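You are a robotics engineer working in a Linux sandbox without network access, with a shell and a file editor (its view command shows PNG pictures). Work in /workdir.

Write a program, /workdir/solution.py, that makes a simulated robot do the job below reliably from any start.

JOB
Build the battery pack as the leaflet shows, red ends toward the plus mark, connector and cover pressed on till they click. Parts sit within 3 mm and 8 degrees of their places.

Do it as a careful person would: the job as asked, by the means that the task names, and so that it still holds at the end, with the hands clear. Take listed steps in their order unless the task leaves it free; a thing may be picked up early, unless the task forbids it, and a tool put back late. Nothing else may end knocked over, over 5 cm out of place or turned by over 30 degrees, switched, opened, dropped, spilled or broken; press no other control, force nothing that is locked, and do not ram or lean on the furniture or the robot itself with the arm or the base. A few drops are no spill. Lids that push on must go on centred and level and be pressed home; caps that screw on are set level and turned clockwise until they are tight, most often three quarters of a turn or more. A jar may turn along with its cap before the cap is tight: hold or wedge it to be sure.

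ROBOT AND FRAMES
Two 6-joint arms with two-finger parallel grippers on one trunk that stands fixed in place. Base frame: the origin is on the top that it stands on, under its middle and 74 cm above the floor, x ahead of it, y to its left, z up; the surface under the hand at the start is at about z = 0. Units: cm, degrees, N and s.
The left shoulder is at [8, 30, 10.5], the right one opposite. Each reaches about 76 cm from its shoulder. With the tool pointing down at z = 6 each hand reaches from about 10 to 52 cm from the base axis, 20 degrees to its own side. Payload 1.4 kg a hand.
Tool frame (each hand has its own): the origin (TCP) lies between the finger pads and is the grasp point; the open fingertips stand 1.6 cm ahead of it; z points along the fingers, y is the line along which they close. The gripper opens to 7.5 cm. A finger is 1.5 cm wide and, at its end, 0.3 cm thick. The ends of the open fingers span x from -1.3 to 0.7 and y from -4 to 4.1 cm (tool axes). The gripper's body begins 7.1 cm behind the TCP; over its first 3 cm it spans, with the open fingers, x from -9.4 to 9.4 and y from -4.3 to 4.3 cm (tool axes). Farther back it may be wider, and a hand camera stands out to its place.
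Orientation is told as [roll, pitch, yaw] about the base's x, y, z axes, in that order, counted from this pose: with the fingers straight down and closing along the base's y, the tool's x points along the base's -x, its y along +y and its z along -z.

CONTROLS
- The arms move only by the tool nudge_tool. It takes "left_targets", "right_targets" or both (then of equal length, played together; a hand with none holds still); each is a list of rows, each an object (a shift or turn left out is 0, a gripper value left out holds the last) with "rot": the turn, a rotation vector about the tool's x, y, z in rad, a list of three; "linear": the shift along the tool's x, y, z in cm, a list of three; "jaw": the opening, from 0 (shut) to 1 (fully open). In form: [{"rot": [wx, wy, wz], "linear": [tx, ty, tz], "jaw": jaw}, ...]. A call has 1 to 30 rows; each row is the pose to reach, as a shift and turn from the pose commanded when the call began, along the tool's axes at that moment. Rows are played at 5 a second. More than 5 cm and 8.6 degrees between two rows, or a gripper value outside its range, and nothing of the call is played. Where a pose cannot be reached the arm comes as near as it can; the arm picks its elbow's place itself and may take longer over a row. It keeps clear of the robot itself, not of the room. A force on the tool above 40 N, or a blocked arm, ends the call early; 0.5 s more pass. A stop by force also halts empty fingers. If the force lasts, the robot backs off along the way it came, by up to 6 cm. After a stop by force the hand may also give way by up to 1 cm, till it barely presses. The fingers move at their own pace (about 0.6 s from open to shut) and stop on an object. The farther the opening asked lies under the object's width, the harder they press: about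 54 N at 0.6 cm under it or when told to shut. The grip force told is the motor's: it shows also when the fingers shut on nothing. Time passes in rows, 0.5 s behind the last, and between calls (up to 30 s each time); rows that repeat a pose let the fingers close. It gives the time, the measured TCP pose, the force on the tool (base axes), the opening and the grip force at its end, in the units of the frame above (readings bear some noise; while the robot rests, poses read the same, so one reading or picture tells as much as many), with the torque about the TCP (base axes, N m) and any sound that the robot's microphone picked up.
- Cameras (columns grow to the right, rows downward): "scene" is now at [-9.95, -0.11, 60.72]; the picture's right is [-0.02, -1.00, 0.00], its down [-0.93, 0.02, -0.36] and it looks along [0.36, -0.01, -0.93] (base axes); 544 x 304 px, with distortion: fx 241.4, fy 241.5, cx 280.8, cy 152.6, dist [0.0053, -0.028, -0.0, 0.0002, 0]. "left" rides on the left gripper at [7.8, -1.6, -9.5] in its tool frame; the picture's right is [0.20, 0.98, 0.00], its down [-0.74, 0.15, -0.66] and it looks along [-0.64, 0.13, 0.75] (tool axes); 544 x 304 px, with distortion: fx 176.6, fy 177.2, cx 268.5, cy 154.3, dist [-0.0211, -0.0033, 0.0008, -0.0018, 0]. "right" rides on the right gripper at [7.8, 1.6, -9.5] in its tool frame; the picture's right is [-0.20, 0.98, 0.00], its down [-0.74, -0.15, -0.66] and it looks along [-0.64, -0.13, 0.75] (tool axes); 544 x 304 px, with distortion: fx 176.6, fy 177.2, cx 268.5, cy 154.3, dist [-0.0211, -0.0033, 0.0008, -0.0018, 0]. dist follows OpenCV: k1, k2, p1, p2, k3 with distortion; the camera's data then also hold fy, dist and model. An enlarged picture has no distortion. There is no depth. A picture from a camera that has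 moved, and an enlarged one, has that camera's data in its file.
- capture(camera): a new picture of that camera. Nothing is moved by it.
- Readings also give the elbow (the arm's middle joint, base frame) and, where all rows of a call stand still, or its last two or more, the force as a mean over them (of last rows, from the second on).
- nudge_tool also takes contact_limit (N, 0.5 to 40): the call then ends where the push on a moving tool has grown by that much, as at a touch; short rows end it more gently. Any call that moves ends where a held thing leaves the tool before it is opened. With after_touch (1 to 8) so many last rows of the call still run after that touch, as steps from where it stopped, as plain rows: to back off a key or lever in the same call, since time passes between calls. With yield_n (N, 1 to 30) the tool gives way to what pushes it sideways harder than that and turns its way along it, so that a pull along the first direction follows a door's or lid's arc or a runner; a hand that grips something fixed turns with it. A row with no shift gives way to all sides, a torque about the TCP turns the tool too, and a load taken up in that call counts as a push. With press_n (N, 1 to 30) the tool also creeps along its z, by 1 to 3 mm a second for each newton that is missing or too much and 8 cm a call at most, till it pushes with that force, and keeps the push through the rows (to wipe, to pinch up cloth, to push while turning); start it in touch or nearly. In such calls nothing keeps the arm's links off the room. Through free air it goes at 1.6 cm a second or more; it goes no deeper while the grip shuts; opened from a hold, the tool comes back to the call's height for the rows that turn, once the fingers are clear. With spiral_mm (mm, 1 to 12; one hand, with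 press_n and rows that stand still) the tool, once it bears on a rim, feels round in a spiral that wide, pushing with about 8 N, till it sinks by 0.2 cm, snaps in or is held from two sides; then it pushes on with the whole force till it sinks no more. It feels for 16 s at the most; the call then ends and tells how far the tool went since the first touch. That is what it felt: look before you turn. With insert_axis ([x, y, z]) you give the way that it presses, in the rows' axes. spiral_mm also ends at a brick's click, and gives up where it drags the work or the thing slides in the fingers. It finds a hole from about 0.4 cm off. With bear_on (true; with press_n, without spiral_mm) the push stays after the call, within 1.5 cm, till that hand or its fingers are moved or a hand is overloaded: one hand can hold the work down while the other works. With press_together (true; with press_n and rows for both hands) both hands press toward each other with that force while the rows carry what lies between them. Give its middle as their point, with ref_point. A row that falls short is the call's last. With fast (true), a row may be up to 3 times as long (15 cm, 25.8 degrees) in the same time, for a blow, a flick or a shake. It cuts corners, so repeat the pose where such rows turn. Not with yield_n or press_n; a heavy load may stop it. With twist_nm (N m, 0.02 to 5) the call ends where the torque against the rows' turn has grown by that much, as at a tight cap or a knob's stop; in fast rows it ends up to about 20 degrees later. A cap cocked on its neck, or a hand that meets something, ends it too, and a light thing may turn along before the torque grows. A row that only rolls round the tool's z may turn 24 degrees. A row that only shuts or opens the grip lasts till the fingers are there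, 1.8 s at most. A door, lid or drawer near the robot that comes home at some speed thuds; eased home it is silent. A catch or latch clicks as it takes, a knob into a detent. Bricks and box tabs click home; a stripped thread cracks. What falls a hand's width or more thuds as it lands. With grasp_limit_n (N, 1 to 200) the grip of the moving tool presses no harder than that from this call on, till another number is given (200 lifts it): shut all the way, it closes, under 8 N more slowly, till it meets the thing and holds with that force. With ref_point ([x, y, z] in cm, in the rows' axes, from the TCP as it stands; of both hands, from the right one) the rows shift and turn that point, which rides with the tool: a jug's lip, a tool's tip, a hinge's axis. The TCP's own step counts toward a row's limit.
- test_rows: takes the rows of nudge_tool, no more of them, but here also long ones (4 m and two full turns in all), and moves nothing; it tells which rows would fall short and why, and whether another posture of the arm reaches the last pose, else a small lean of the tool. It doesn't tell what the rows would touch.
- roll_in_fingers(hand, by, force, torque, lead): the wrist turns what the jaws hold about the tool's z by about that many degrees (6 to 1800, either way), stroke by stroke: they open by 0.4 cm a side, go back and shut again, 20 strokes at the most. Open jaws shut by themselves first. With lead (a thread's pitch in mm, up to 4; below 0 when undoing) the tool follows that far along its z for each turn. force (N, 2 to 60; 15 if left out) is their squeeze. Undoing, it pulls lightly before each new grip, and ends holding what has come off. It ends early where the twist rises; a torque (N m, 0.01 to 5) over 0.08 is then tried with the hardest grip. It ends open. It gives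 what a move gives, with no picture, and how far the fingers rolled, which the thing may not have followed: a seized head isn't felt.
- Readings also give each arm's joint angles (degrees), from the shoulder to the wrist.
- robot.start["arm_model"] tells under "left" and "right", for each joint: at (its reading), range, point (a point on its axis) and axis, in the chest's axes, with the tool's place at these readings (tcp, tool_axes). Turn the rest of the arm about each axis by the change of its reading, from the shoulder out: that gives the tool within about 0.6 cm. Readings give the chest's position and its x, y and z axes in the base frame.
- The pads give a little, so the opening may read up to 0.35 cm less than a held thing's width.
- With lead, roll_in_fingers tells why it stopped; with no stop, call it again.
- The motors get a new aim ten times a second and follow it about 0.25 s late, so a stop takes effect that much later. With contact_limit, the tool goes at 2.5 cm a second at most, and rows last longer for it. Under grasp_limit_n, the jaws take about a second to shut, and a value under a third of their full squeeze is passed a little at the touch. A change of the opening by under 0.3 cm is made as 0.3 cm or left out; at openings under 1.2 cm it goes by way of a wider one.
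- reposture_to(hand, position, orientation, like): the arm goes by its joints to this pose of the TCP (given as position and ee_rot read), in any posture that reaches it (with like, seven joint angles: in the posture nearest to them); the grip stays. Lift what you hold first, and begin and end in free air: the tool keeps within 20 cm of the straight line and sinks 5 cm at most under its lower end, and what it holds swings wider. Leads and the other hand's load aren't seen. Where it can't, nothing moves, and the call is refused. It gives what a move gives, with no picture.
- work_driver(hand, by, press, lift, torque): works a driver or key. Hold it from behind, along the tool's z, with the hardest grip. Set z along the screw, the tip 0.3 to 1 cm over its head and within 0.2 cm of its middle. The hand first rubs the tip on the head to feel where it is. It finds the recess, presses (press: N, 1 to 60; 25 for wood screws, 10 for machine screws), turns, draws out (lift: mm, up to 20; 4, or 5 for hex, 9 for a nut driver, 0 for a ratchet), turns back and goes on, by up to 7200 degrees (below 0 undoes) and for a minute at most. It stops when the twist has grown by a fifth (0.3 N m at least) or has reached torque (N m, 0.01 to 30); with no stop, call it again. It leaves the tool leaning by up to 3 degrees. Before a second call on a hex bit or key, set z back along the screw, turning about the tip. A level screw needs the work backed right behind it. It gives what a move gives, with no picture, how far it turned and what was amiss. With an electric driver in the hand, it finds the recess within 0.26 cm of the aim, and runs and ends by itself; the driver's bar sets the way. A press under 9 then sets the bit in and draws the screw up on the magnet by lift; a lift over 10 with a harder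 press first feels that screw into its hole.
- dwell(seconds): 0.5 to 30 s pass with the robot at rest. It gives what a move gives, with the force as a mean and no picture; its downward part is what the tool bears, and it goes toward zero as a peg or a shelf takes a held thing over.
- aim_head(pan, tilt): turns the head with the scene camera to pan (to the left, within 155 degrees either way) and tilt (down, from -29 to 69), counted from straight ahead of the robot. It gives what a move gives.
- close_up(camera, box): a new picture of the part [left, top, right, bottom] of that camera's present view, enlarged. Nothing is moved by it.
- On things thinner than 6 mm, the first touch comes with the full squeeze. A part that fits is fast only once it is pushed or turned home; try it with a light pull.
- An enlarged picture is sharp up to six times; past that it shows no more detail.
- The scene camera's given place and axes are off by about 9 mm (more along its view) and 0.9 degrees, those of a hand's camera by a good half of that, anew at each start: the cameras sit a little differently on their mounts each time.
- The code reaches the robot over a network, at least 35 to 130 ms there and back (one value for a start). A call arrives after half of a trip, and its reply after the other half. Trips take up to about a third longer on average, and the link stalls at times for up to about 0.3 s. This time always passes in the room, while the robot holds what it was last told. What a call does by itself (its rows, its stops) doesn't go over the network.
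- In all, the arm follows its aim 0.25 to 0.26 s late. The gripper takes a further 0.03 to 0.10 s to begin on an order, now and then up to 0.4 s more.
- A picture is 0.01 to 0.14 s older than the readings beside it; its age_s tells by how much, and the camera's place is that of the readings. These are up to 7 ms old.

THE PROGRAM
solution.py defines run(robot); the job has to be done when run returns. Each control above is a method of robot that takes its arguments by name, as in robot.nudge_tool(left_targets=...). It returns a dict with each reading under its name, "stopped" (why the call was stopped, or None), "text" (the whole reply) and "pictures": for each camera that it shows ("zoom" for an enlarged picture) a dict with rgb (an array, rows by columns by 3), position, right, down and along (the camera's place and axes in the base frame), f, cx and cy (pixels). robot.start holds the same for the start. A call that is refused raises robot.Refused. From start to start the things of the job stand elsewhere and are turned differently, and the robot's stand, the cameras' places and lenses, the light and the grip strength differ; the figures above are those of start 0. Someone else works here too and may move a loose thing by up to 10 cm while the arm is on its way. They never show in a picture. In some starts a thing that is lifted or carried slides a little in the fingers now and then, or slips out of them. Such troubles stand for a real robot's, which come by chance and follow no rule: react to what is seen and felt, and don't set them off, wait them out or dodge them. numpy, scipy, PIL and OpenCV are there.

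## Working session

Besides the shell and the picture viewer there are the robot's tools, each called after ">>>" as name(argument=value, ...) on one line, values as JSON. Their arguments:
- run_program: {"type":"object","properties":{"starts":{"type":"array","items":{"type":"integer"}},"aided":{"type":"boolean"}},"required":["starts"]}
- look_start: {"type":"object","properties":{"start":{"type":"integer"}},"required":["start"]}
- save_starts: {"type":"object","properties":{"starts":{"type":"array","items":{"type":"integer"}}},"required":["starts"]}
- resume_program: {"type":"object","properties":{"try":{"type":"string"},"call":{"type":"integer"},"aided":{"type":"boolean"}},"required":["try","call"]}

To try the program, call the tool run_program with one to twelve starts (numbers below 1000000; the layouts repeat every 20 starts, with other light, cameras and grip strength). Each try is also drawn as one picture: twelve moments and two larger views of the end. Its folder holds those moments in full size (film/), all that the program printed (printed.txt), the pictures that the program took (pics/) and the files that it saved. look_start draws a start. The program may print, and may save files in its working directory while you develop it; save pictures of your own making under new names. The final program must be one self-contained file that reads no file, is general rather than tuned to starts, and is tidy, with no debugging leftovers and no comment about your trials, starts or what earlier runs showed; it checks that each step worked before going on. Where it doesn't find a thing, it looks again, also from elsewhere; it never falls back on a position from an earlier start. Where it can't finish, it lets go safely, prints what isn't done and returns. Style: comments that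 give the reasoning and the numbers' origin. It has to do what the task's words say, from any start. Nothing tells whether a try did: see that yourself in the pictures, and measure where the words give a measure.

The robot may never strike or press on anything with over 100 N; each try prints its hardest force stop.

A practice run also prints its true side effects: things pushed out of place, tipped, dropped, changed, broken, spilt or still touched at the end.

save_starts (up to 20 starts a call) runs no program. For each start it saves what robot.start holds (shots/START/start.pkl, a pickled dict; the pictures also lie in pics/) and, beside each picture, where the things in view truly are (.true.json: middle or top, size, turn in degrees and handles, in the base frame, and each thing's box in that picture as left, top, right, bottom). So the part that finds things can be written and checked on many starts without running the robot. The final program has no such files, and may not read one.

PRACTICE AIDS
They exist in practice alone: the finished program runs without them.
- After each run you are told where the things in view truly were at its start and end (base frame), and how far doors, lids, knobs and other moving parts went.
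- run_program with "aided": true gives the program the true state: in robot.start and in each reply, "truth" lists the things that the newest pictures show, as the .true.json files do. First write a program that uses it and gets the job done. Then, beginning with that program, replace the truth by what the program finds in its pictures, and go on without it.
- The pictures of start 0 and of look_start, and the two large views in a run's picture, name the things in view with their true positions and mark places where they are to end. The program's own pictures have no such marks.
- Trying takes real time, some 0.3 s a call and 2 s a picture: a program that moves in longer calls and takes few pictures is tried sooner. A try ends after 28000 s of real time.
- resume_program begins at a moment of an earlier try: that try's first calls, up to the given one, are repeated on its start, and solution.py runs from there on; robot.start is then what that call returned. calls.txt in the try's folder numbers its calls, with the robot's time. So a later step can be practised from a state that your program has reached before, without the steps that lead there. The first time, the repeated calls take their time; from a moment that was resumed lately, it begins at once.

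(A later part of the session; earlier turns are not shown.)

```bash
cd /workdir; ls; ls dev dev/src; wc -l dev/src/*; cat runs/013_start11/notes.txt; cat runs/013_start11/printed.txt
```

```text
__pycache__
dev
mk.sh
mont.py
pics
runs
shots
solution.py
start0
dev:
ba0.pkl
ba0.py
ba1.pkl
ba1.py
ba1_pre.pkl
col.py
cs.pkl
exp0.py
fing.pkl
fing.py
fing2.pkl
fing2.py
hooks.py
kin1.py
lib.py
model.py
ov.py
parts0.pkl
parts0.py
parts1.py
parts2.py
parts3.pkl
parts3.py
parts4.py
sba.py
src
survey.py
surveys.pkl
t1.py
t2.py
t3.py
t4.py
t5.py
t6.py
tomo.py
tools.py

dev/src:
00_head.py
10_shapes.py
20_vision.py
25_search.py
30_arm.py
40_job.py
   76 dev/src/00_head.py
  244 dev/src/10_shapes.py
  240 dev/src/20_vision.py
  158 dev/src/25_search.py
  263 dev/src/30_arm.py
  365 dev/src/40_job.py
 1346 total
[0] park t=0
[13]    fit0 survey jig q0.77 n1212 [-0.36  0.09  0.45 -0.   -0.01  0.85] +- [0.03 0.01 0.05]
[13] survey base [-33.05   0.08   0.01] 3 2 [('cover', 9.5, 9.8), ('cell', -12.1, 13.5), ('cell', -12.4, -0.4), ('cell', -12.4, 17.9), ('cell', -12.4, 8.8), ('cell', -12.4, 4.2), ('cell', -12.3, 22.5), ('board', 2.7, -25.2), ('connector', -5.8, -33.5), ('blue plate', -12.3, -16.8), ('white plate', -12.3, -6.4), ('white plate', -12.4, -22.0), ('red plate', -12.4, -11.6)]
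[13] plan right board [  2.73 -25.22   0.9 ] grasp [0.3  0.   1.78] [ 0.  0. -1.] seat [2.4  0.   1.88]
[13] meet_jig right t=15
[15]    gap 7.0 -> 6.99 0.1
[17]    fit1 calibrate fingers q0.91 n163 [-0.23  0.02  0.47  0.29  0.29  0.31] +- [0.   0.   0.01]
[18]    gap 1.5 -> 1.44 0.0
[20]    fit2 calibrate fingers q0.70 n183 [-0.01 -0.04  0.06  0.16 -0.31 -0.44] +- [0.   0.01 0.01]
[24]    fit3 meet_jig jig q0.57 n1475 [ 0.05 -0.25 -0.18 -2.38  1.92 -0.57] +- [0.01 0.01 0.02]
[24]    fit4 sight_jig jig q0.70 n1188 [-0.   -0.    0.   -0.01  0.    0.01] +- [0.03 0.01 0.02]
[24]    fit5 sight_jig jig q0.70 n1222 [-0.   -0.    0.    0.   -0.01 -0.  ] +- [0.02 0.01 0.02]
[28]    fit6 sight_jig jig q0.71 n1713 [ 0.22 -0.23 -0.01  0.53 -0.09  0.06] +- [0.02 0.03 0.01]
[28]    fit7 sight_jig jig q0.71 n1753 [ 0.   -0.    0.    0.01  0.01 -0.01] +- [0.01 0.02 0.01]
[32]    fit8 sight_jig jig q0.64 n1276 [ 0.1   0.03  0.18  0.33  0.16 -0.37] +- [0.02 0.01 0.02]
[32]    fit9 sight_jig jig q0.63 n1307 [ 0.   -0.    0.    0.02  0.02  0.01] +- [0.01 0.01 0.02]
[32] plan right board [  2.73 -25.22   0.9 ] grasp [0.52 0.   1.8 ] [-0.14  0.   -0.99] seat [2.4  0.   1.88]
[32] pick right board t=39
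[36]    fit10 sight_part board q0.66 n219 [ 0.3   0.04 -0.37  7.77 -0.78  0.11] +- [0.02 0.   0.04]
[38]    settle True [-0.06  0.03  0.01 -0.02  0.    0.14] lag [-0.08  0.   -0.2  -0.12  0.29  0.17]
[42]    fit11 sight_part board q0.37 n246 [ 0.   -0.08  0.01  6.38  0.69 -0.05] +- [0.02 0.   0.03]
[42] Traceback (most recent call last):
  File "solution.py", line 1392, in run
    try: _run(robot)
         ~~~~^^^^^^^
  File "solution.py", line 1346, in run
    Job(robot).build()
    ~~~~~~~~~~~~~~~~^^
  File "solution.py", line 1340, in build
    self.pick(arm, part, grasp)
    ~~~~~~~~~^^^^^^^^^^^^^^^^^^
  File "solution.py", line 1381, in g
    r=f(self,*a,**k)
  File "solution.py", line 1286, in pick
    self.sight_part(arm, part, rough=False)
    ~~~~~~~~~~~~~~~^^^^^^^^^^^^^^^^^^^^^^^^
  File "solution.py", line 1181, in sight_part
    raise Trouble(f"the {kind.name} isn't to be made out")
<run_path>.Trouble: the board isn't to be made out

[42] end t=47
", line 1392, in run
    try: _run(robot)
         ~~~~^^^^^^^
  File "solution.py", line 1346, in run
    Job(robot).build()
    ~~~~~~~~~~~~~~~~^^
  File "solution.py", line 1340, in build
    self.pick(arm, part, grasp)
    ~~~~~~~~~^^^^^^^^^^^^^^^^^^
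  File "solution.py", line 1381, in g
    r=f(self,*a,**k)
  File "solution.py", line 1286, in pick
    self.sight_part(arm, part, rough=False)
    ~~~~~~~~~~~~~~~^^^^^^^^^^^^^^^^^^^^^^^^
  File "solution.py", line 1181, in sight_part
    raise Trouble(f"the {kind.name} isn't to be made out")
<run_path>.Trouble: the board isn't to be made out
```

```bash
cd /workdir; cat dev/src/00_head.py dev/src/10_shapes.py
```

```text
"""Builds the battery pack: board, four contact plates, six cells, connector, cover.

The seats leave about half a millimetre of play and the arms are read some millimetres
wrong, so nothing is placed by the readings alone. Shape models of the jig and the parts
are fitted to the edges in enlarged pictures; the hand camera then tells where the held
part stands over its seat, and the arm is corrected until both agree.

All poses are 4 x 4 matrices in the jig's frame: origin on the table under the middle of
the case, z up, y along the case toward the minus mark. Units: cm, degrees, N.
"""
import functools
import itertools
import re

import cv2
import numpy as np
from scipy.optimize import linear_sum_assignment
from scipy.spatial import ConvexHull
from scipy.spatial.transform import Rotation

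X, Y, Z = np.eye(3)
HERE = np.eye(4)
inv = np.linalg.inv
norm = np.linalg.norm


# ---------------------------------------------------------------------------- geometry

def frame(at=(0, 0, 0), axes=np.eye(3)):
    """The pose (or stack of poses) with this origin and these axes as columns."""
    pose = np.tile(np.eye(4), np.broadcast_shapes(np.shape(at)[:-1], np.shape(axes)[:-2]) + (1, 1))
    pose[..., :3, :3], pose[..., :3, 3] = axes, at
    return pose


def turn(vector):
    """The pose that turns by this rotation vector."""
    return frame(axes=Rotation.from_rotvec(np.radians(vector)).as_matrix())


def carry(pose, points):
    """Points of a pose's frame, told in the frame around it."""
    if pose.ndim == 3:
        return points @ pose[:, :3, :3].transpose(0, 2, 1) + pose[:, None, :3, 3]
    return points @ pose[:3, :3].T + pose[:3, 3]


def shifted(pose, by):
    """The pose moved by a vector of the frame around it."""
    return frame(by) @ pose


def displaced(step, pivot):
    """The motion that shifts by step[:3] and turns by step[3:], in and about a pivot pose."""
    return pivot @ frame(step[:3]) @ turn(step[3:]) @ inv(pivot)


def between(a, b):
    """Shift and turn, in the outer frame's axes, that bring pose a to pose b."""
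    turning = Rotation.from_matrix((b @ inv(a))[..., :3, :3]).as_rotvec(degrees=True)
    return np.concatenate([b[..., :3, 3] - a[..., :3, 3], turning], -1)


def moved(pose, step):
    """The pose shifted and turned (about its own origin) in the outer frame's axes."""
    step = np.asarray(step, float)
    return frame(pose[..., :3, 3] + step[..., :3], (turn(step[..., 3:]) @ pose)[..., :3, :3])


def unit(v):
    return v / np.maximum(norm(v, axis=-1, keepdims=True), 1e-9)


def angle(a, b):
    return np.degrees(np.arccos(np.clip(unit(a) @ unit(b), -1, 1)))


# ------------------------------------------------------------------------------ shapes

# Colours of upward faces as the cameras show them, with the table counted as 1, 1, 1.
TABLE, WHITE, STEEL = (1, 1, 1), (1.15, 1.2, 1.3), (1, 1, 1.05)
BLACK, DARK, PINK = (.33, .34, .38), (.2, .2, .22), (1.08, .84, 1.01)
JIG_BLUE, BLUE, RED = (.2, .6, 1), (.35, .5, 1.04), (1.02, .32, .31)
TEAL, GREEN, YELLOW = (.32, .85, .85), (.3, .5, .37), (1.15, .88, .25)


class Solid:
    """A convex piece of one colour, its edges rounded by radius.

    A print lies flat on another piece and hides nothing; a plain piece shows its outline only.
    """

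    def __init__(self, corners, colour, radius=0., is_print=False, plain=False):
        corners = np.array(corners, float)
        self.corners, self.colour = corners, np.array(colour, float)
        self.radius, self.is_print, self.plain = radius, is_print, plain or is_print
        hull = ConvexHull(corners)
        _, first, face = np.unique(np.round(hull.equations, 4) + 0., axis=0,
                                   return_index=True, return_inverse=True)
        self.planes, face = hull.equations[first], face.ravel()
        self.triangles, self.normals = corners[hull.simplices], hull.equations[:, :3]
        self.edges = []         # both ends and the normals of both faces
        for i, (triangle, neighbours) in enumerate(zip(hull.simplices, hull.neighbors)):
            for k, j in enumerate(neighbours):
                if face[i] < face[j]:
                    self.edges.append([*corners[np.delete(triangle, k)],
                                       self.planes[face[i], :3], self.planes[face[j], :3]])


def box(x, y, z, colour, **options):
    return Solid(list(itertools.product(x, y, z)), colour, **options)


def centred(size, colour, **options):
    return box(*[(-s / 2, s / 2) for s in size], colour, **options)


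def prism(axis, span, middle, radius, colour, sides=24, **options):
    """A cylinder along one axis; middle holds its other two coordinates."""
    ring = [(middle[0] + radius * np.cos(a), middle[1] + radius * np.sin(a))
            for a in np.linspace(0, 2 * np.pi, sides, endpoint=False)]
    return Solid([np.insert(p, axis, s) for p in ring for s in span], colour, **options)


def rod(a, b, radius):
    """A rough cylinder between two points."""
    along = unit(np.subtract(b, a))
    across = unit(np.cross(along, (.6, .7, .4)))
    ring = radius * Rotation.from_rotvec(np.arange(8)[:, None] * np.pi / 4 * along).apply(across)
    return Solid(np.vstack([a + ring, b + ring]), BLACK)


class Shape:
    """A rigid thing made of solids."""

    def __init__(self, solids):
        self.solids, self.bulk = solids, [s for s in solids if not s.is_print]
        corners = np.vstack([s.corners for s in self.bulk])
        self.low, self.high = corners.min(0), corners.max(0)
        self.size = self.high - self.low
        self.box = np.array(list(itertools.product(*zip(self.low, self.high))))
        most = max(len(s.planes) for s in self.bulk)
        self.planes = np.array([np.resize(s.planes, (most, 4)) for s in self.bulk], np.float32)
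        self.colours = np.array([s.colour for s in self.bulk])
        ordered = self.bulk + [s for s in solids if s.is_print]
        self.edges = np.array([e for s in ordered for e in s.edges])
        self.owner = np.array([i for i, s in enumerate(ordered) for _ in s.edges])
        self.edge_colour = np.array([s.colour for s in ordered])[self.owner]
        self.edge_radius = np.array([s.radius for s in ordered])[self.owner]
        self.edge_plain = np.array([s.plain for s in ordered])[self.owner]

    def skin(self):
        """Points spread evenly over the outside: places, normals, colours, area of each."""
        triangles = np.vstack([s.triangles for s in self.solids])
        normals = np.vstack([s.normals for s in self.solids])
        colours = np.array([s.colour for s in self.solids for _ in s.triangles])
        sides = triangles[:, 1:] - triangles[:, :1]
        areas = np.cumsum(norm(np.cross(sides[:, 0], sides[:, 1]), axis=1)) / 2
        count = 900
        face = np.searchsorted(areas, (np.arange(count) + .5) / count * areas[-1])
        share = np.arange(count)[:, None] * (.7549, .5698) % 1         # an even sequence
        share = np.where(share.sum(1, keepdims=True) > 1, 1 - share, share)
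        points = triangles[face, 0] + np.einsum("nk,nki->ni", share, sides[face])
        lifted = np.c_[points + .002 * normals[face], np.ones(count)]
        bare = np.all([(lifted @ s.planes.T).max(1) > 0 for s in self.solids], 0)
        return points[bare], normals[face][bare], colours[face][bare], areas[-1] / count

    def clearance(self, pose, points, far=3.):
        """How far points lie outside the shape; from `far` on, outside its box."""
        local = carry(inv(pose), points)
        room = np.maximum(self.low - local, local - self.high).max(-1)
        near = room < far
        inside = local[near].astype(np.float32)
        room[near] = np.min([(inside @ s[:, :3].T + s[:, 3]).max(1) for s in self.planes], 0)
        return room

    def cast(self, pose, eye, rays, skip=None):
        """Distance and colour at which rays meet the shape; skip names a solid for each ray."""
        depth, colour = np.full(len(rays), np.inf), np.zeros((len(rays), 3))
        eye, rays = carry(inv(pose), eye), rays @ pose[:3, :3] + 1e-9
        ends = (np.array([self.low, self.high])[:, None] - eye) / rays
        near = np.flatnonzero(np.maximum(ends.min(0).max(1), 0) <= ends.max(0).min(1))
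        if not len(near):
            return depth, colour
        solids, faces, _ = self.planes.shape
        flat = self.planes.transpose(1, 0, 2).reshape(-1, 4)
        slope = (flat[:, :3] @ rays[near].T.astype(np.float32)).reshape(faces, solids, -1)
        slope[slope == 0] = 1e-9
        meet = -(flat @ np.append(eye, 1).astype(np.float32)).reshape(faces, solids, 1) / slope
        entries = np.where(slope < 0, meet, -np.inf)
        enter, leave = entries.max(0), np.where(slope > 0, meet, np.inf).min(0)
        enter[(enter > leave) | (enter < 0)] = np.inf
        index = np.arange(len(near))
        if skip is not None:
            own = skip[near] < solids
            enter[skip[near][own], index[own]] = np.inf
        solid = enter.argmin(0)
        normal = self.planes[solid, entries[:, solid, index].argmax(0), :3] @ pose[:3, :3].T
        depth[near], colour[near] = enter[solid, index], lit(self.colours[solid], normal)
        return depth, colour


def lit(colour, normal):
    """The light comes from above: upright faces show about half as bright."""
    return colour * (.5 + .5 * np.clip(normal[:, 2:], -.3, 1))


# The jig and the case, measured from enlarged pictures taken all round them.
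JIG_TOP, FLOOR, RIM = .8, .98, 1.88
RIB_X, CHANNEL_PITCH, PLATE_PITCH = -.372, 2.2, 7.1
BOARD_X, SOCKET_Y, SOCKET_RIM = 2.4, -12.35, 1.48


def rib(x, y, top=RIM, lead=(1, 1, 1, 1)):
    """A wall of the case, with a lead-in of 0.09 x 0.14 on its -x, +x, -y, +y sides."""
    x, y, cut = sorted(x), sorted(y), .09 * np.array(lead)
    crest = (x[0] + cut[0], x[1] - cut[1]), (y[0] + cut[2], y[1] - cut[3]), (top,)
    return Solid([*itertools.product(x, y, (FLOOR, top - .14)), *itertools.product(*crest)], BLACK)


def jig_shape():
    ink = (JIG_TOP, JIG_TOP + .003)
    solids = [box((-5.08, 4.35), (-14.49, 14.49), (0, JIG_TOP), JIG_BLUE, radius=.2, plain=True),
              box((-4.77, -3.37), (-11.453, -9.853), ink, RED, is_print=True),
              box((-3.946, -3.546), (10.257, 11.091), ink, WHITE, is_print=True),
              box((-2.95, 2.95), (-13.25, 11.2), (JIG_TOP, FLOOR), BLACK),
              box((1.975, 2.105), (-10.9, 10.9), (FLOOR, 1.66), BLACK)]
    solids += [prism(2, ink, (x, y), .304, STEEL, sides=16, is_print=True)
               for x in (-4.518, 3.785) for y in (-13.92, 13.92)]
    for x in RIB_X + CHANNEL_PITCH * np.arange(-1, 2):
        for y in PLATE_PITCH * np.arange(-1, 2):
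            solids.append(rib((x - .154, x + .154), (y - 3.312, y + 3.312)))
    for s in (-1, 1):
        inward = (s > 0, s < 0)
        solids += [rib((2.7 * s, 2.95 * s), (-11.2, 11.2), lead=inward + (0, 0)),
                   rib((-2.7, 2.7), (10.9 * s, 11.2 * s), lead=(0, 0) + inward),
                   rib((2.105, 2.7), (6.06 * s, 6.675 * s), lead=(0, 0) + inward)]
        for t in (-1, 1):
            solids += [rib((1.2 * s, 1.8 * s), SOCKET_Y + t * np.array([.636, .848]),
                           SOCKET_RIM, (0, 0, t > 0, t < 0)),
                       rib((1.835 * s, 2.047 * s), SOCKET_Y + t * np.array([.3, .6]),
                           SOCKET_RIM, inward + (0, 0))]
    return Shape(solids)


# Every part has its origin in its middle, x along its length and z up as it is built in;
# the fingers close along its y. The red end of a cell and of the cover is at +x.

def board_shape():
    chips = [box((x - w / 2, x + w / 2), (-.25, .25), (-h / 2, h / 2), DARK, radius=.04, plain=True)
             for x, w, h in ((0, 1.2, 1), (2.4, .7, .6), (-2.4, .7, .6), (4.5, .9, .5), (-4.5, .9, .5))]
    return Shape([centred((12, .18, 1.8), GREEN, radius=.03), *chips])


def plate_shape(colour):
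    return Shape([centred((4.5, .34, 1.8), colour, radius=.04),
                  centred((3.4, .39, .7), STEEL, plain=True)])


def cell_shape():
    return Shape([prism(0, (-3.2, 2.1), (0, 0), .886, TEAL),
                  prism(0, (2.1, 3.145), (0, 0), .886, RED),
                  prism(0, (3.145, 3.25), (0, 0), .38, STEEL, plain=True),
                  prism(0, (-3.22, -3.2), (0, 0), .65, STEEL, plain=True)])


def connector_shape():
    slots = [box((x - .046, x + .046), (-.44, .44), (.8, .805), DARK, is_print=True)
             for x in .45 * np.arange(-3, 4)]
    return Shape([centred((3.6, 1.2, 1.6), YELLOW, radius=.1, plain=True), *slots])


def cover_shape():
    return Shape([centred((22.4, 5.89, 1.2), BLACK, radius=.04, plain=True),
                  box((-8, 4.03), (-2.005, 2.005), (.6, .605), WHITE, is_print=True),
                  box((8.02, 10.03), (-2.51, 2.51), (.6, .605), RED, is_print=True)])


JIG = jig_shape()
TABLE_TOP = Shape([box((-200, 200), (-200, 200), (-1, 0), TABLE)]), HERE


# The hand in its tool frame, measured from its own camera's pictures at several openings.
TIP, TIP_X = 1.6, (-.85, .25)


def finger_section(side, gap, height, inner, outer):
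    """Corners of a finger at a height over its tip; the far edge leans back by 41 degrees."""
    return [(x, side * (gap / 2 + y + .03 * height), TIP - height)
            for x in (TIP_X[0] - .87 * height, TIP_X[1] + .01 * height) for y in (inner, outer)]


@functools.lru_cache(64)
def fingers_shape(gap):
    solids = []
    for side in (-1, 1):
        for start, end, radius in (((.08, 0, .15), (6.6, 0, .15), 0),               # pad
                                   ((0, .1, .31), (6.6, .1, 1.23), .07),            # blade
                                   ((2.76, .12, .7), (6.6, .12, 2.15), .07)):       # root
            solids.append(Solid(finger_section(side, gap, *start) + finger_section(side, gap, *end),
                                BLACK, radius=radius, plain=True))
    return Shape(solids)


def hand_points(gap):
    """Points on the fingers' outside, and on the gripper's body, camera and wrist."""
    fingers = [np.linspace(*finger_section(side, gap, height, 0, thick)[1::2], 5)
               for side in (-1, 1) for height, thick in ((0, .31), (.6, .41), (1.2, .52), (2, .65),
                                                         (2.76, .78), (4.5, 1.4), (6.6, 2.15))]
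    ring = turn(np.arange(0, 360, 30)[:, None] * Z)[:, :3, 0]
    body = [ring * radius + (-4.4, 0, z) for radius, z in ((5, -7.1), (5.5, -12), (7, -17), (5, -24))]
    body.append(list(itertools.product((-9.4, .6, 6.5, 9.4), (-3.5, 0, 3.5), (-7.6, -11))))
    return np.vstack(fingers), np.vstack(body)


# The head's mast and the arms' feet, in the base frame.
ROBOT = Shape([prism(2, (0, 1.5), (0, 0), 5.7, BLACK, 12), rod((0, 0, 0), (-4, 0, 30), 3.6),
               *[rod((6, y, 0), (6, y, 14), 5.5) for y in (-30, 30)],
               *[box((2.3, 9.7), (y - 10.2, y + 10.2), (0, .8), BLACK) for y in (-30, 30)]])
```

```bash
cd /workdir; cat dev/src/20_vision.py dev/src/25_search.py
```

```text
# ------------------------------------------------------------------- fitting to pictures

def camera_pose(picture):
    """The pose of a camera in the base frame, as the robot reads it."""
    axes = np.array([picture[k] for k in ("right", "down", "along")]).T
    return frame(picture["position"], Rotation.from_matrix(axes).as_matrix())


def chroma(colour):
    """Red-green and yellow-blue content, whatever the brightness."""
    r, g, b = np.moveaxis(colour, -1, 0)
    return np.stack([r - g, (r + g) / 2 - b], -1) / ((r + g + b)[..., None] / 3 + .08)


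def contrast(step):
    """A colour step with its brightness counted down: shadows change that the most."""
    return step - .5 * step.mean(-1, keepdims=True)


def table_colour(picture):
    """The table fills most of any wide picture, so the commonest bright colour is its own."""
    pixels = picture["rgb"][::3, ::3].reshape(-1, 3).astype(float)
    pixels = pixels[pixels.sum(1) > np.percentile(pixels.sum(1), 40)]
    colour, tints = np.median(pixels, 0), chroma(pixels / 255)
    for width in (.15, .08, .04, .04):
        colour = np.median(pixels[norm(tints - chroma(colour / 255), axis=1) < width], 0)
    return colour


def lens(picture):
    return np.array([[picture["f"], 0, picture["cx"]], [0, picture["f"], picture["cy"]], [0, 0, 1]])


def stitched(tiles, whole):
    """Enlarged pictures joined into one. Each has its own exposure, so each is made as
    bright as the same part of the whole picture."""
    f = max(tile["f"] for tile in tiles)
    corners = np.array([inv(lens(tile)) @ (u, v, 1) for tile in tiles
                        for u, v in ((0, 0), np.subtract(tile["rgb"].shape[1::-1], 1))])[:, :2] * f
    cx, cy = -corners.min(0)
    size = tuple(np.ptp(corners, axis=0).astype(int) + 1)
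    joined = {"f": f, "cx": cx, "cy": cy}

    def onto(picture, target, size, **options):
        return cv2.warpAffine(picture["rgb"].astype(np.float32), (lens(target) @ inv(lens(picture)))[:2],
                              size, **options)
    joined["rgb"] = onto(whole, joined, size)
    for tile in tiles:
        reference = onto(whole, tile, tile["rgb"].shape[1::-1])
        fair = (tile["rgb"].max(2) < 250) & (reference.max(2) < 250) & (reference.max(2) > 10)
        gain = reference[fair].sum() / max(tile["rgb"][fair].sum(), 1)
        inside = onto({**tile, "rgb": np.ones_like(tile["rgb"])}, joined, size, flags=cv2.INTER_NEAREST)
        np.copyto(joined["rgb"], gain * onto(tile, joined, size, flags=cv2.INTER_CUBIC,
                                             borderMode=cv2.BORDER_REPLICATE), where=inside > 0)
    return joined


class View:
    """One picture without distortion, its colours divided by the table's."""

    def __init__(self, picture, white, pose):
        self.f, self.centre = picture["f"], np.array([picture["cx"], picture["cy"]])
        self.image = (picture["rgb"] / white).astype(np.float32)
        self.size = np.array(self.image.shape[1::-1])
        self.pose = pose

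    @property
    def eye(self):
        return self.pose[:3, 3]

    def rays(self, pixels):
        local = np.concatenate([(pixels - self.centre) / self.f, np.ones_like(pixels[..., :1])], -1)
        return unit(local) @ self.pose[:3, :3].T

    def project(self, points):
        local = carry(inv(self.pose), points)
        return self.f * local[..., :2] / np.maximum(local[..., 2:], 1e-3) + self.centre

    def shows(self, pixels, margin=2):
        return ((pixels > margin) & (pixels < self.size - 1 - margin)).all(-1)

    def sample(self, pixels, blur=.7):
        image = cv2.GaussianBlur(self.image, (0, 0), blur)
        pixels = pixels.astype(np.float32)
        return cv2.remap(image, pixels[..., 0], pixels[..., 1], cv2.INTER_LINEAR,
                         borderMode=cv2.BORDER_REPLICATE)


def cast_all(things, eye, rays):
    """Distance and colour at which rays first meet any of the (shape, pose) pairs."""
    depth, colour = np.full(len(rays), np.inf), np.ones((len(rays), 3))
    for shape, pose in things:
        d, c = shape.cast(pose, eye, rays)
        colour[d < depth] = c[d < depth]
        depth = np.minimum(depth, d)
    return depth, colour


def outline(shape, pose, view, others, spacing):
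    """Points on the edges that the view should show.

    Gives the points, the edge's normal in the picture, and the colours expected before
    and behind the edge along that normal.
    """
    eye = view.eye
    ends, normals = carry(pose, shape.edges[:, :2]), shape.edges[:, 2:] @ pose[:3, :3].T
    facing = np.einsum("eki,ei->ek", normals, unit(eye - ends.mean(1)))
    order = np.argsort(-facing, axis=1)
    normals = np.take_along_axis(normals, order[..., None], 1)
    crease = facing.min(1) > 0
    smooth = shape.edge_plain | (np.sum(normals[:, 0] * normals[:, 1], 1) > .9)
    wanted = (facing.max(1) > 0) & ~(crease & smooth)
    along = ends[:, 1] - ends[:, 0]
    sight = ends.mean(1) - eye
    pixels = view.f * norm(np.cross(along, unit(sight)), axis=1) / norm(sight, axis=1)
    count = np.where(wanted & (pixels > 1.5), np.clip(np.round(pixels / spacing), 1, 200), 0)
    count = count.astype(int)
    e = np.repeat(np.arange(len(count)), count)
    share = (np.arange(len(e)) - np.repeat(np.cumsum(count) - count, count) + .5) / count[e]
    points = ends[e, 0] + along[e] * share[:, None]
    seen = view.shows(view.project(points))
    e, points = e[seen], points[seen]
    front, back, along, crease = normals[e, 0], normals[e, 1], unit(along[e]), crease[e]
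    # 'out' leads across the line of sight, away from the face that is turned to the camera.
    out = unit(np.cross(points - eye, along))
    out *= np.sign(np.sum(out * (back - front * np.sum(front * back, 1)[:, None]), 1))[:, None]
    bulge = np.where(crease[:, None], unit(front + back), out)
    points = points + shape.edge_radius[e, None] * (bulge - front - back)
    distance = norm(points - eye, axis=1)
    rays = unit(points + out * (distance / view.f * .7)[:, None] - eye)
    depth, behind = cast_all(others, eye, rays)
    own_depth, own_colour = shape.cast(pose, eye, rays, skip=shape.owner[e])
    behind[own_depth < depth] = own_colour[own_depth < depth]
    behind[crease] = lit(shape.edge_colour[e], back)[crease]
    before = lit(shape.edge_colour[e], front)
    seen = np.minimum(depth, own_depth) > distance * (1 - 3 / view.f) - .02
    seen &= norm(behind - before, axis=1) > .12 * norm(behind + before, axis=1) / 2
    tangent = unit(view.project(points + .01 * along) - view.project(points))
    normal = tangent[:, ::-1] * (1, -1)
    side = np.sum(normal * (view.project(points + .01 * out) - view.project(points)), 1)
    return points[seen], (normal * np.sign(side)[:, None])[seen], before[seen], behind[seen]


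def edge_candidates(view, pixels, normal, before, behind, reach):
    """Places along each normal (in pixels) where the picture has the expected colour step,
    each with a score from 0 to 1."""
    step = max(1., reach / 14)
    offsets = step * np.arange(-np.ceil(reach / step) - 3, np.ceil(reach / step) + 3.5)
    line = pixels[:, None] + normal[:, None] * offsets[:, None]
    aside = normal[:, None, ::-1] * (1.5, -1.5)
    strips = view.sample(np.vstack([line - aside, line, line + aside]), .7 * step)
    profile = strips.reshape(3, *line.shape[:2], 3).mean(0)
    rise = contrast(profile[:, 2:] - profile[:, :-2])
    strength = norm(rise, axis=2)
    low, mid, high = strength[:, 1:-3], strength[:, 2:-2], strength[:, 3:-1]
    place = offsets[3:-3] + step * .5 * (low - high) / np.minimum(low - 2 * mid + high, -1e-6)
    agree = np.einsum("nki,ni->nk", unit(rise[:, 2:-2]), unit(contrast(behind - before)))
    # Under 0.012 a step is grain; from 0.05 on (a tenth of the case's grey) it is sure.
    score = ((mid >= low) & (mid > high)) * np.clip((mid - .012) / .04, 0, 1)
    score *= np.clip(agree, 0, 1) ** 3 * view.shows(line[:, 3:-3], 1)
    for side, colour in ((profile[:, 1:-5], before), (profile[:, 5:-1], behind)):
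        expected = chroma(colour)[:, None]
        score *= np.exp(-.5 * (norm(chroma(side) - expected, axis=2)
                               / (.25 + .3 * norm(expected, axis=2))) ** 2)
    best = np.argsort(-score, axis=1)[:, :6]
    return np.take_along_axis(place, best, 1), np.take_along_axis(score, best, 1)


class Fit:
    """The pose of a shape in some views, found from a guess that may be off by `spread`.

    spread holds three shifts and three turns, in and about the pivot pose. `quality` is the
    share of the expected edges that were found and `error` the spread that remains.
    """

    def __init__(self, shape, guess, views, others, spread, pivot=None, reaches=(10, 4, 2.5)):
        self.pivot = frame(guess[:3, 3]) if pivot is None else pivot
        self.spread = np.array(spread, float)
        self.step, self.pose = np.zeros(6), guess
        self.quality, self.count, self.error = 0., 0, self.spread
        for stage, reach in enumerate(reaches):
            found = [self.measure(shape, view, others, reach) for view in views]
            found = [f for f in found if f]
            if not found:
                self.quality = 0.
                return
            lever, place, score = (np.vstack(column) for column in zip(*found))
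            self.solve(lever, place, score, reach, search=stage == 0 and reach > 5)
            self.pose = displaced(self.step, self.pivot) @ guess

    def measure(self, shape, view, others, reach):
        """For each edge point: its pixels per unit of step, and its candidates."""
        points, normal, before, behind = outline(shape, self.pose, view, others, 4 + reach / 5)
        if len(points) < 4:
            return None
        pixels = view.project(points)
        pivot = self.pivot @ frame(self.step[:3])
        lever = [np.sum((view.project(carry(displaced(1e-3 * axis, pivot), points)) - pixels)
                        * normal, 1) * 1e3 for axis in np.eye(6)]
        return np.array(lever).T, *edge_candidates(view, pixels, normal, before, behind, reach)

    def solve(self, lever, place, score, reach, search):
        """Pulls the edges to their candidates, ever more narrowly."""
        prior = np.diag(1 / self.spread ** 2)
        # Neighbouring points share their errors, so many of them count for little more.
        worth = min(1., 150 / len(lever))

        def pull(step, width):
            miss = place - (lever @ step)[:, None]
            weight = score * np.exp(-.5 * (miss / width) ** 2)
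            return miss, weight, weight.sum(1)

        def merit(step, width):
            total = self.step + step
            return worth * np.log(.1 + pull(step, width)[2]).sum() - .5 * total @ prior @ total

        def settle(step, widths):
            for width in widths:
                miss, weight, total = pull(step, width)
                trust = worth * total / (total + .1) / max(width / 2, .4) ** 2
                stiffness = lever.T @ (lever * trust[:, None]) + prior
                aim = (weight * miss).sum(1) / (total + 1e-9)
                step = step + np.linalg.solve(
                    stiffness, lever.T @ (trust * aim) - prior @ (self.step + step))
            return step, stiffness

        last = max(.7, reach / 8)
        starts = [(np.zeros(6), reach / 2)]
        if search:      # a likely wrong neighbour is ruled out by trying many starting poses
            trials = np.random.default_rng(0).normal(size=(400, 6)) * self.spread
            ranked = sorted(trials, key=lambda trial: -merit(trial, reach / 5))
            starts += [(trial, reach / 4) for trial in ranked[:8]]
        results = [settle(step, np.geomspace(width, last, 10)) for step, width in starts]
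        step, stiffness = max(results, key=lambda result: merit(result[0], last))
        self.step = self.step + step
        self.count = len(lever)
        self.quality = np.mean(pull(step, max(last, 1.))[2] > .15)
        self.error = np.sqrt(np.diag(inv(stiffness)))



# ------------------------------------------------------------------- searching pictures

def ramp(value, nought, one):
    return np.clip((value - nought) / (one - nought), 0, 1)


class Search:
    """Finds things in a view by their colours, wherever they rest on the supports."""

    def __init__(self, view, supports):
        self.view, self.supports, self.maps = view, supports, {}
        self.open = (view.image.max(2) > 0).astype(np.float32)
        image = cv2.GaussianBlur(view.image, (0, 0), .7)
        self.tint = chroma(image)
        # The light falls off toward the picture's rim, so brightness is taken from the
        # bare table nearby; white stands out from it most in blue.
        small = cv2.resize(image, None, fx=1 / 8, fy=1 / 8, interpolation=cv2.INTER_AREA)
        bare = ((norm(chroma(small), axis=2) < .06) & (small[..., 2] > .7)).astype(np.float32)
        sums = [cv2.GaussianBlur(a, (0, 0), view.f / 100) + 1e-3 for a in (bare * small[..., 2], bare)]
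        self.bright = image[..., 2] / cv2.resize(sums[0] / sums[1], tuple(view.size))

    def hide(self, things):
        """Leaves out the parts of the picture that known things cover."""
        for shape, pose in things:
            for solid in shape.bulk:
                pixels = self.view.project(carry(pose, solid.corners))
                if np.abs(pixels).max() < 1e4:      # all of it is in front of the camera
                    cv2.fillConvexPoly(self.open, cv2.convexHull(np.round(pixels).astype(np.int32)), 0)

    def likeness(self, colour):
        """From 0 to 1 for each pixel. Thin things mix with their ground, so half the
        colour's strength is enough where the hue is right."""
        if colour not in self.maps:
            wanted = chroma(np.array(colour, np.float32))
            if norm(wanted) > .2:
                share = self.tint @ wanted / (wanted @ wanted)
                aside = self.tint @ (wanted[::-1] * (1, -1)) / (wanted @ wanted)
                alike = ramp(share, .25, .55) * np.exp(-(aside / np.maximum(share, .25) / .35) ** 2)
            else:
                shade = (.62, .48) if colour[1] < .5 else (1.08, 1.18)
                alike = ramp(norm(self.tint - wanted, axis=2), .3, .15) * ramp(self.bright, *shade)
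            self.maps[colour] = alike.astype(np.float32)
        return self.maps[colour]

    def match(self, colour, points):
        """How like the colour the points look, and whether they can be seen at all."""
        pixels = self.view.project(points).astype(np.float32)
        return [cv2.remap(image, pixels, None, cv2.INTER_LINEAR)
                for image in (self.likeness(colour), self.open)]

    def score(self, shape, key, poses, thinning=1):
        """For each pose: the area that has its expected colour, less what fails to and
        what spills over the outline; and the same as a share of the whole."""
        points, normals, colours, area = shape.skin
        normals = normals[::thinning] @ poses[:, :3, :3].transpose(0, 2, 1)
        points, colours = carry(poses, points[::thinning]), colours[::thinning]
        facing = np.einsum("nki,ni->nk", normals, unit(self.view.eye - poses[:, :3, 3]))
        right = whole = 1e-6
        for colour in set(map(tuple, colours)) - {STEEL, DARK}:     # these mirror what is near
            own = (colours == colour).all(1)
            weight = np.maximum(facing[:, own], 0) * area * thinning
            if colour == WHITE:         # it shows grey but on upward faces
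                weight *= normals[:, own, 2] > .7
            alike, seen = self.match(colour, points[:, own])
            right = right + (weight * seen * alike).sum(1)
            whole = whole + (weight * (.3 + .7 * seen)).sum(1)
        # Of two points over each other beside the thing, one lies outside its outline.
        upright = np.abs(poses[0, 2, :3]).argmax()
        steps = [s for s in itertools.product(np.linspace(-1, 1, 5), repeat=2) if 1 in np.abs(s)]
        reach = shape.size / 2 + .45 * (np.arange(3) != upright)
        rings = [(shape.low + shape.high) / 2 + np.insert(steps, upright, level, 1) * reach
                 for level in (-1, 1)]
        spill = np.minimum(*[np.multiply(*self.match(key, carry(poses, ring))) for ring in rings])
        share = right / whole - .7 * spill.mean(1)
        return whole * (share - .35), share

    def climb(self, shape, key, pose):
        """The best pose near a rough one, by random steps that grow smaller."""
        random = np.random.default_rng(0)
        reach = max(1, shape.size[0] / 8) * np.array([.6, .6, 0, 0, 0, 70 / shape.size[0]])
        for scale in np.geomspace(1, .06, 8):
            steps = random.normal(size=(48, 6)) * scale * reach
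            area = self.score(shape, key, moved(pose, steps), 2 if scale > .2 else 1)[0]
            pose = moved(pose, np.average(steps[np.argsort(-area)[:4]], 0, (4, 3, 2, 1)))
        return *np.ravel(self.score(shape, key, pose[None])), pose

    def find(self, shape, key, rests, region):
        """Poses and their shares, the best first. key is the colour that gives the thing
        away, rests are the ways it can lie, region tells which places are worth a look."""
        random, eye = np.random.default_rng(0), self.view.eye
        pixels = random.permutation(np.argwhere(self.likeness(key) * self.open > .5))[:40000]
        rays = self.view.rays(pixels[:, ::-1].astype(float))
        rays = rays[rays[:, 2] < -.15]
        ground = eye + rays * cast_all(self.supports, eye, rays)[0][:, None]
        worth = region(ground)
        rays, ground = rays[worth], ground[worth]
        if not len(rays):
            return []
        # Each square centimetre that shows the colour gets the same number of guesses.
        _, square, count = np.unique(np.round(ground[:, :2]), axis=0, return_inverse=True,
                                     return_counts=True)
        chance = 1 / count[square.ravel()] / len(count)
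        points, normals, colours, _ = shape.skin
        found = []
        for rest in rests:
            # A guess puts a point of the thing's top on a pixel's ray, at any turn.
            marks = points[(colours == key).all(1) & (normals @ rest[2, :3] > .5)]
            foot = carry(rest, shape.box)[:, 2].min()
            pick = random.choice(len(rays), int(np.clip(150 * len(count), 3000, 20000)), p=chance)
            marks = marks[random.integers(len(marks), size=len(pick))]
            height = ground[pick, 2] + carry(rest, marks)[:, 2] - foot
            poses = (frame(eye + rays[pick] * ((height - eye[2]) / rays[pick, 2])[:, None])
                     @ turn(random.uniform(0, 360, (len(pick), 1)) * Z) @ rest @ frame(-marks))
            merit = np.concatenate([self.score(shape, key, batch, 7)[1]
                                    for batch in np.array_split(poses, len(poses) // 3000 + 1)])
            enough = max(.15, merit.max() / 2)
            for _ in range(24):
                if merit.max() < enough:
                    break
                pose = poses[merit.argmax()]
                same = norm(poses[:, :3, 3] - pose[:3, 3], axis=1) < shape.size[0] / 3
                merit[same & (poses[:, :3, 0] @ pose[:3, 0] > .7)] = -1
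                found.append(self.climb(shape, key, pose))
        best = []
        for _, share, pose in sorted(found, key=lambda f: -f[0]):
            if share > .3 and all(shape.clearance(other, carry(pose, points[::10])).mean() > .5
                                  for other, _ in best):
                best.append((pose, share))
        return sorted(best, key=lambda b: -b[1])

    def patches(self, colour, height):
        """Outlines of the large areas of a colour, as they would lie at a height."""
        mask = (self.likeness(colour) * self.open > .6).astype(np.uint8)
        for operation, size in ((cv2.MORPH_OPEN, 5), (cv2.MORPH_CLOSE, int(self.view.f / 25))):
            mask = cv2.morphologyEx(mask, operation, np.ones((size, size)))
        for contour in cv2.findContours(mask, cv2.RETR_EXTERNAL, cv2.CHAIN_APPROX_NONE)[0]:
            rays = self.view.rays(contour[:, 0].astype(float))
            yield (self.view.eye + rays * (height - self.view.eye[2]) / rays[:, 2:])[:, :2]

    def pads(self):
        """The pink mats that parts lie on, as boxes half a centimetre high."""
        for points in self.patches(PINK, .4):
            middle, size, yaw = cv2.minAreaRect(points.astype(np.float32))
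            if min(size) > 2 and max(size) > 8:
                yield Shape([centred((*size, .5), PINK)]), frame((*middle, .25)) @ turn(yaw * Z)

    def leaflets(self):
        """Keep-out wedges for the white boards that stand behind the work. They are 26 cm
        high and lean back by 30 degrees or more; their white begins 0.7 cm off the foot."""
        for points in self.patches(WHITE, 0):
            foot = np.percentile(points[:, 0], 2) - .7
            if foot > JIG.high[0] and np.ptp(points[:, 0]) > 20:
                sides = points[points[:, 0] < foot + 6, 1]
                yield Shape([Solid([(x, y, z) for y in (sides.min() - 3, sides.max() + 3)
                                    for x, z in ((foot, 0), (foot + 12, 26), (foot + 30, 26), (foot + 30, 0))],
                                   WHITE)]), HERE
```

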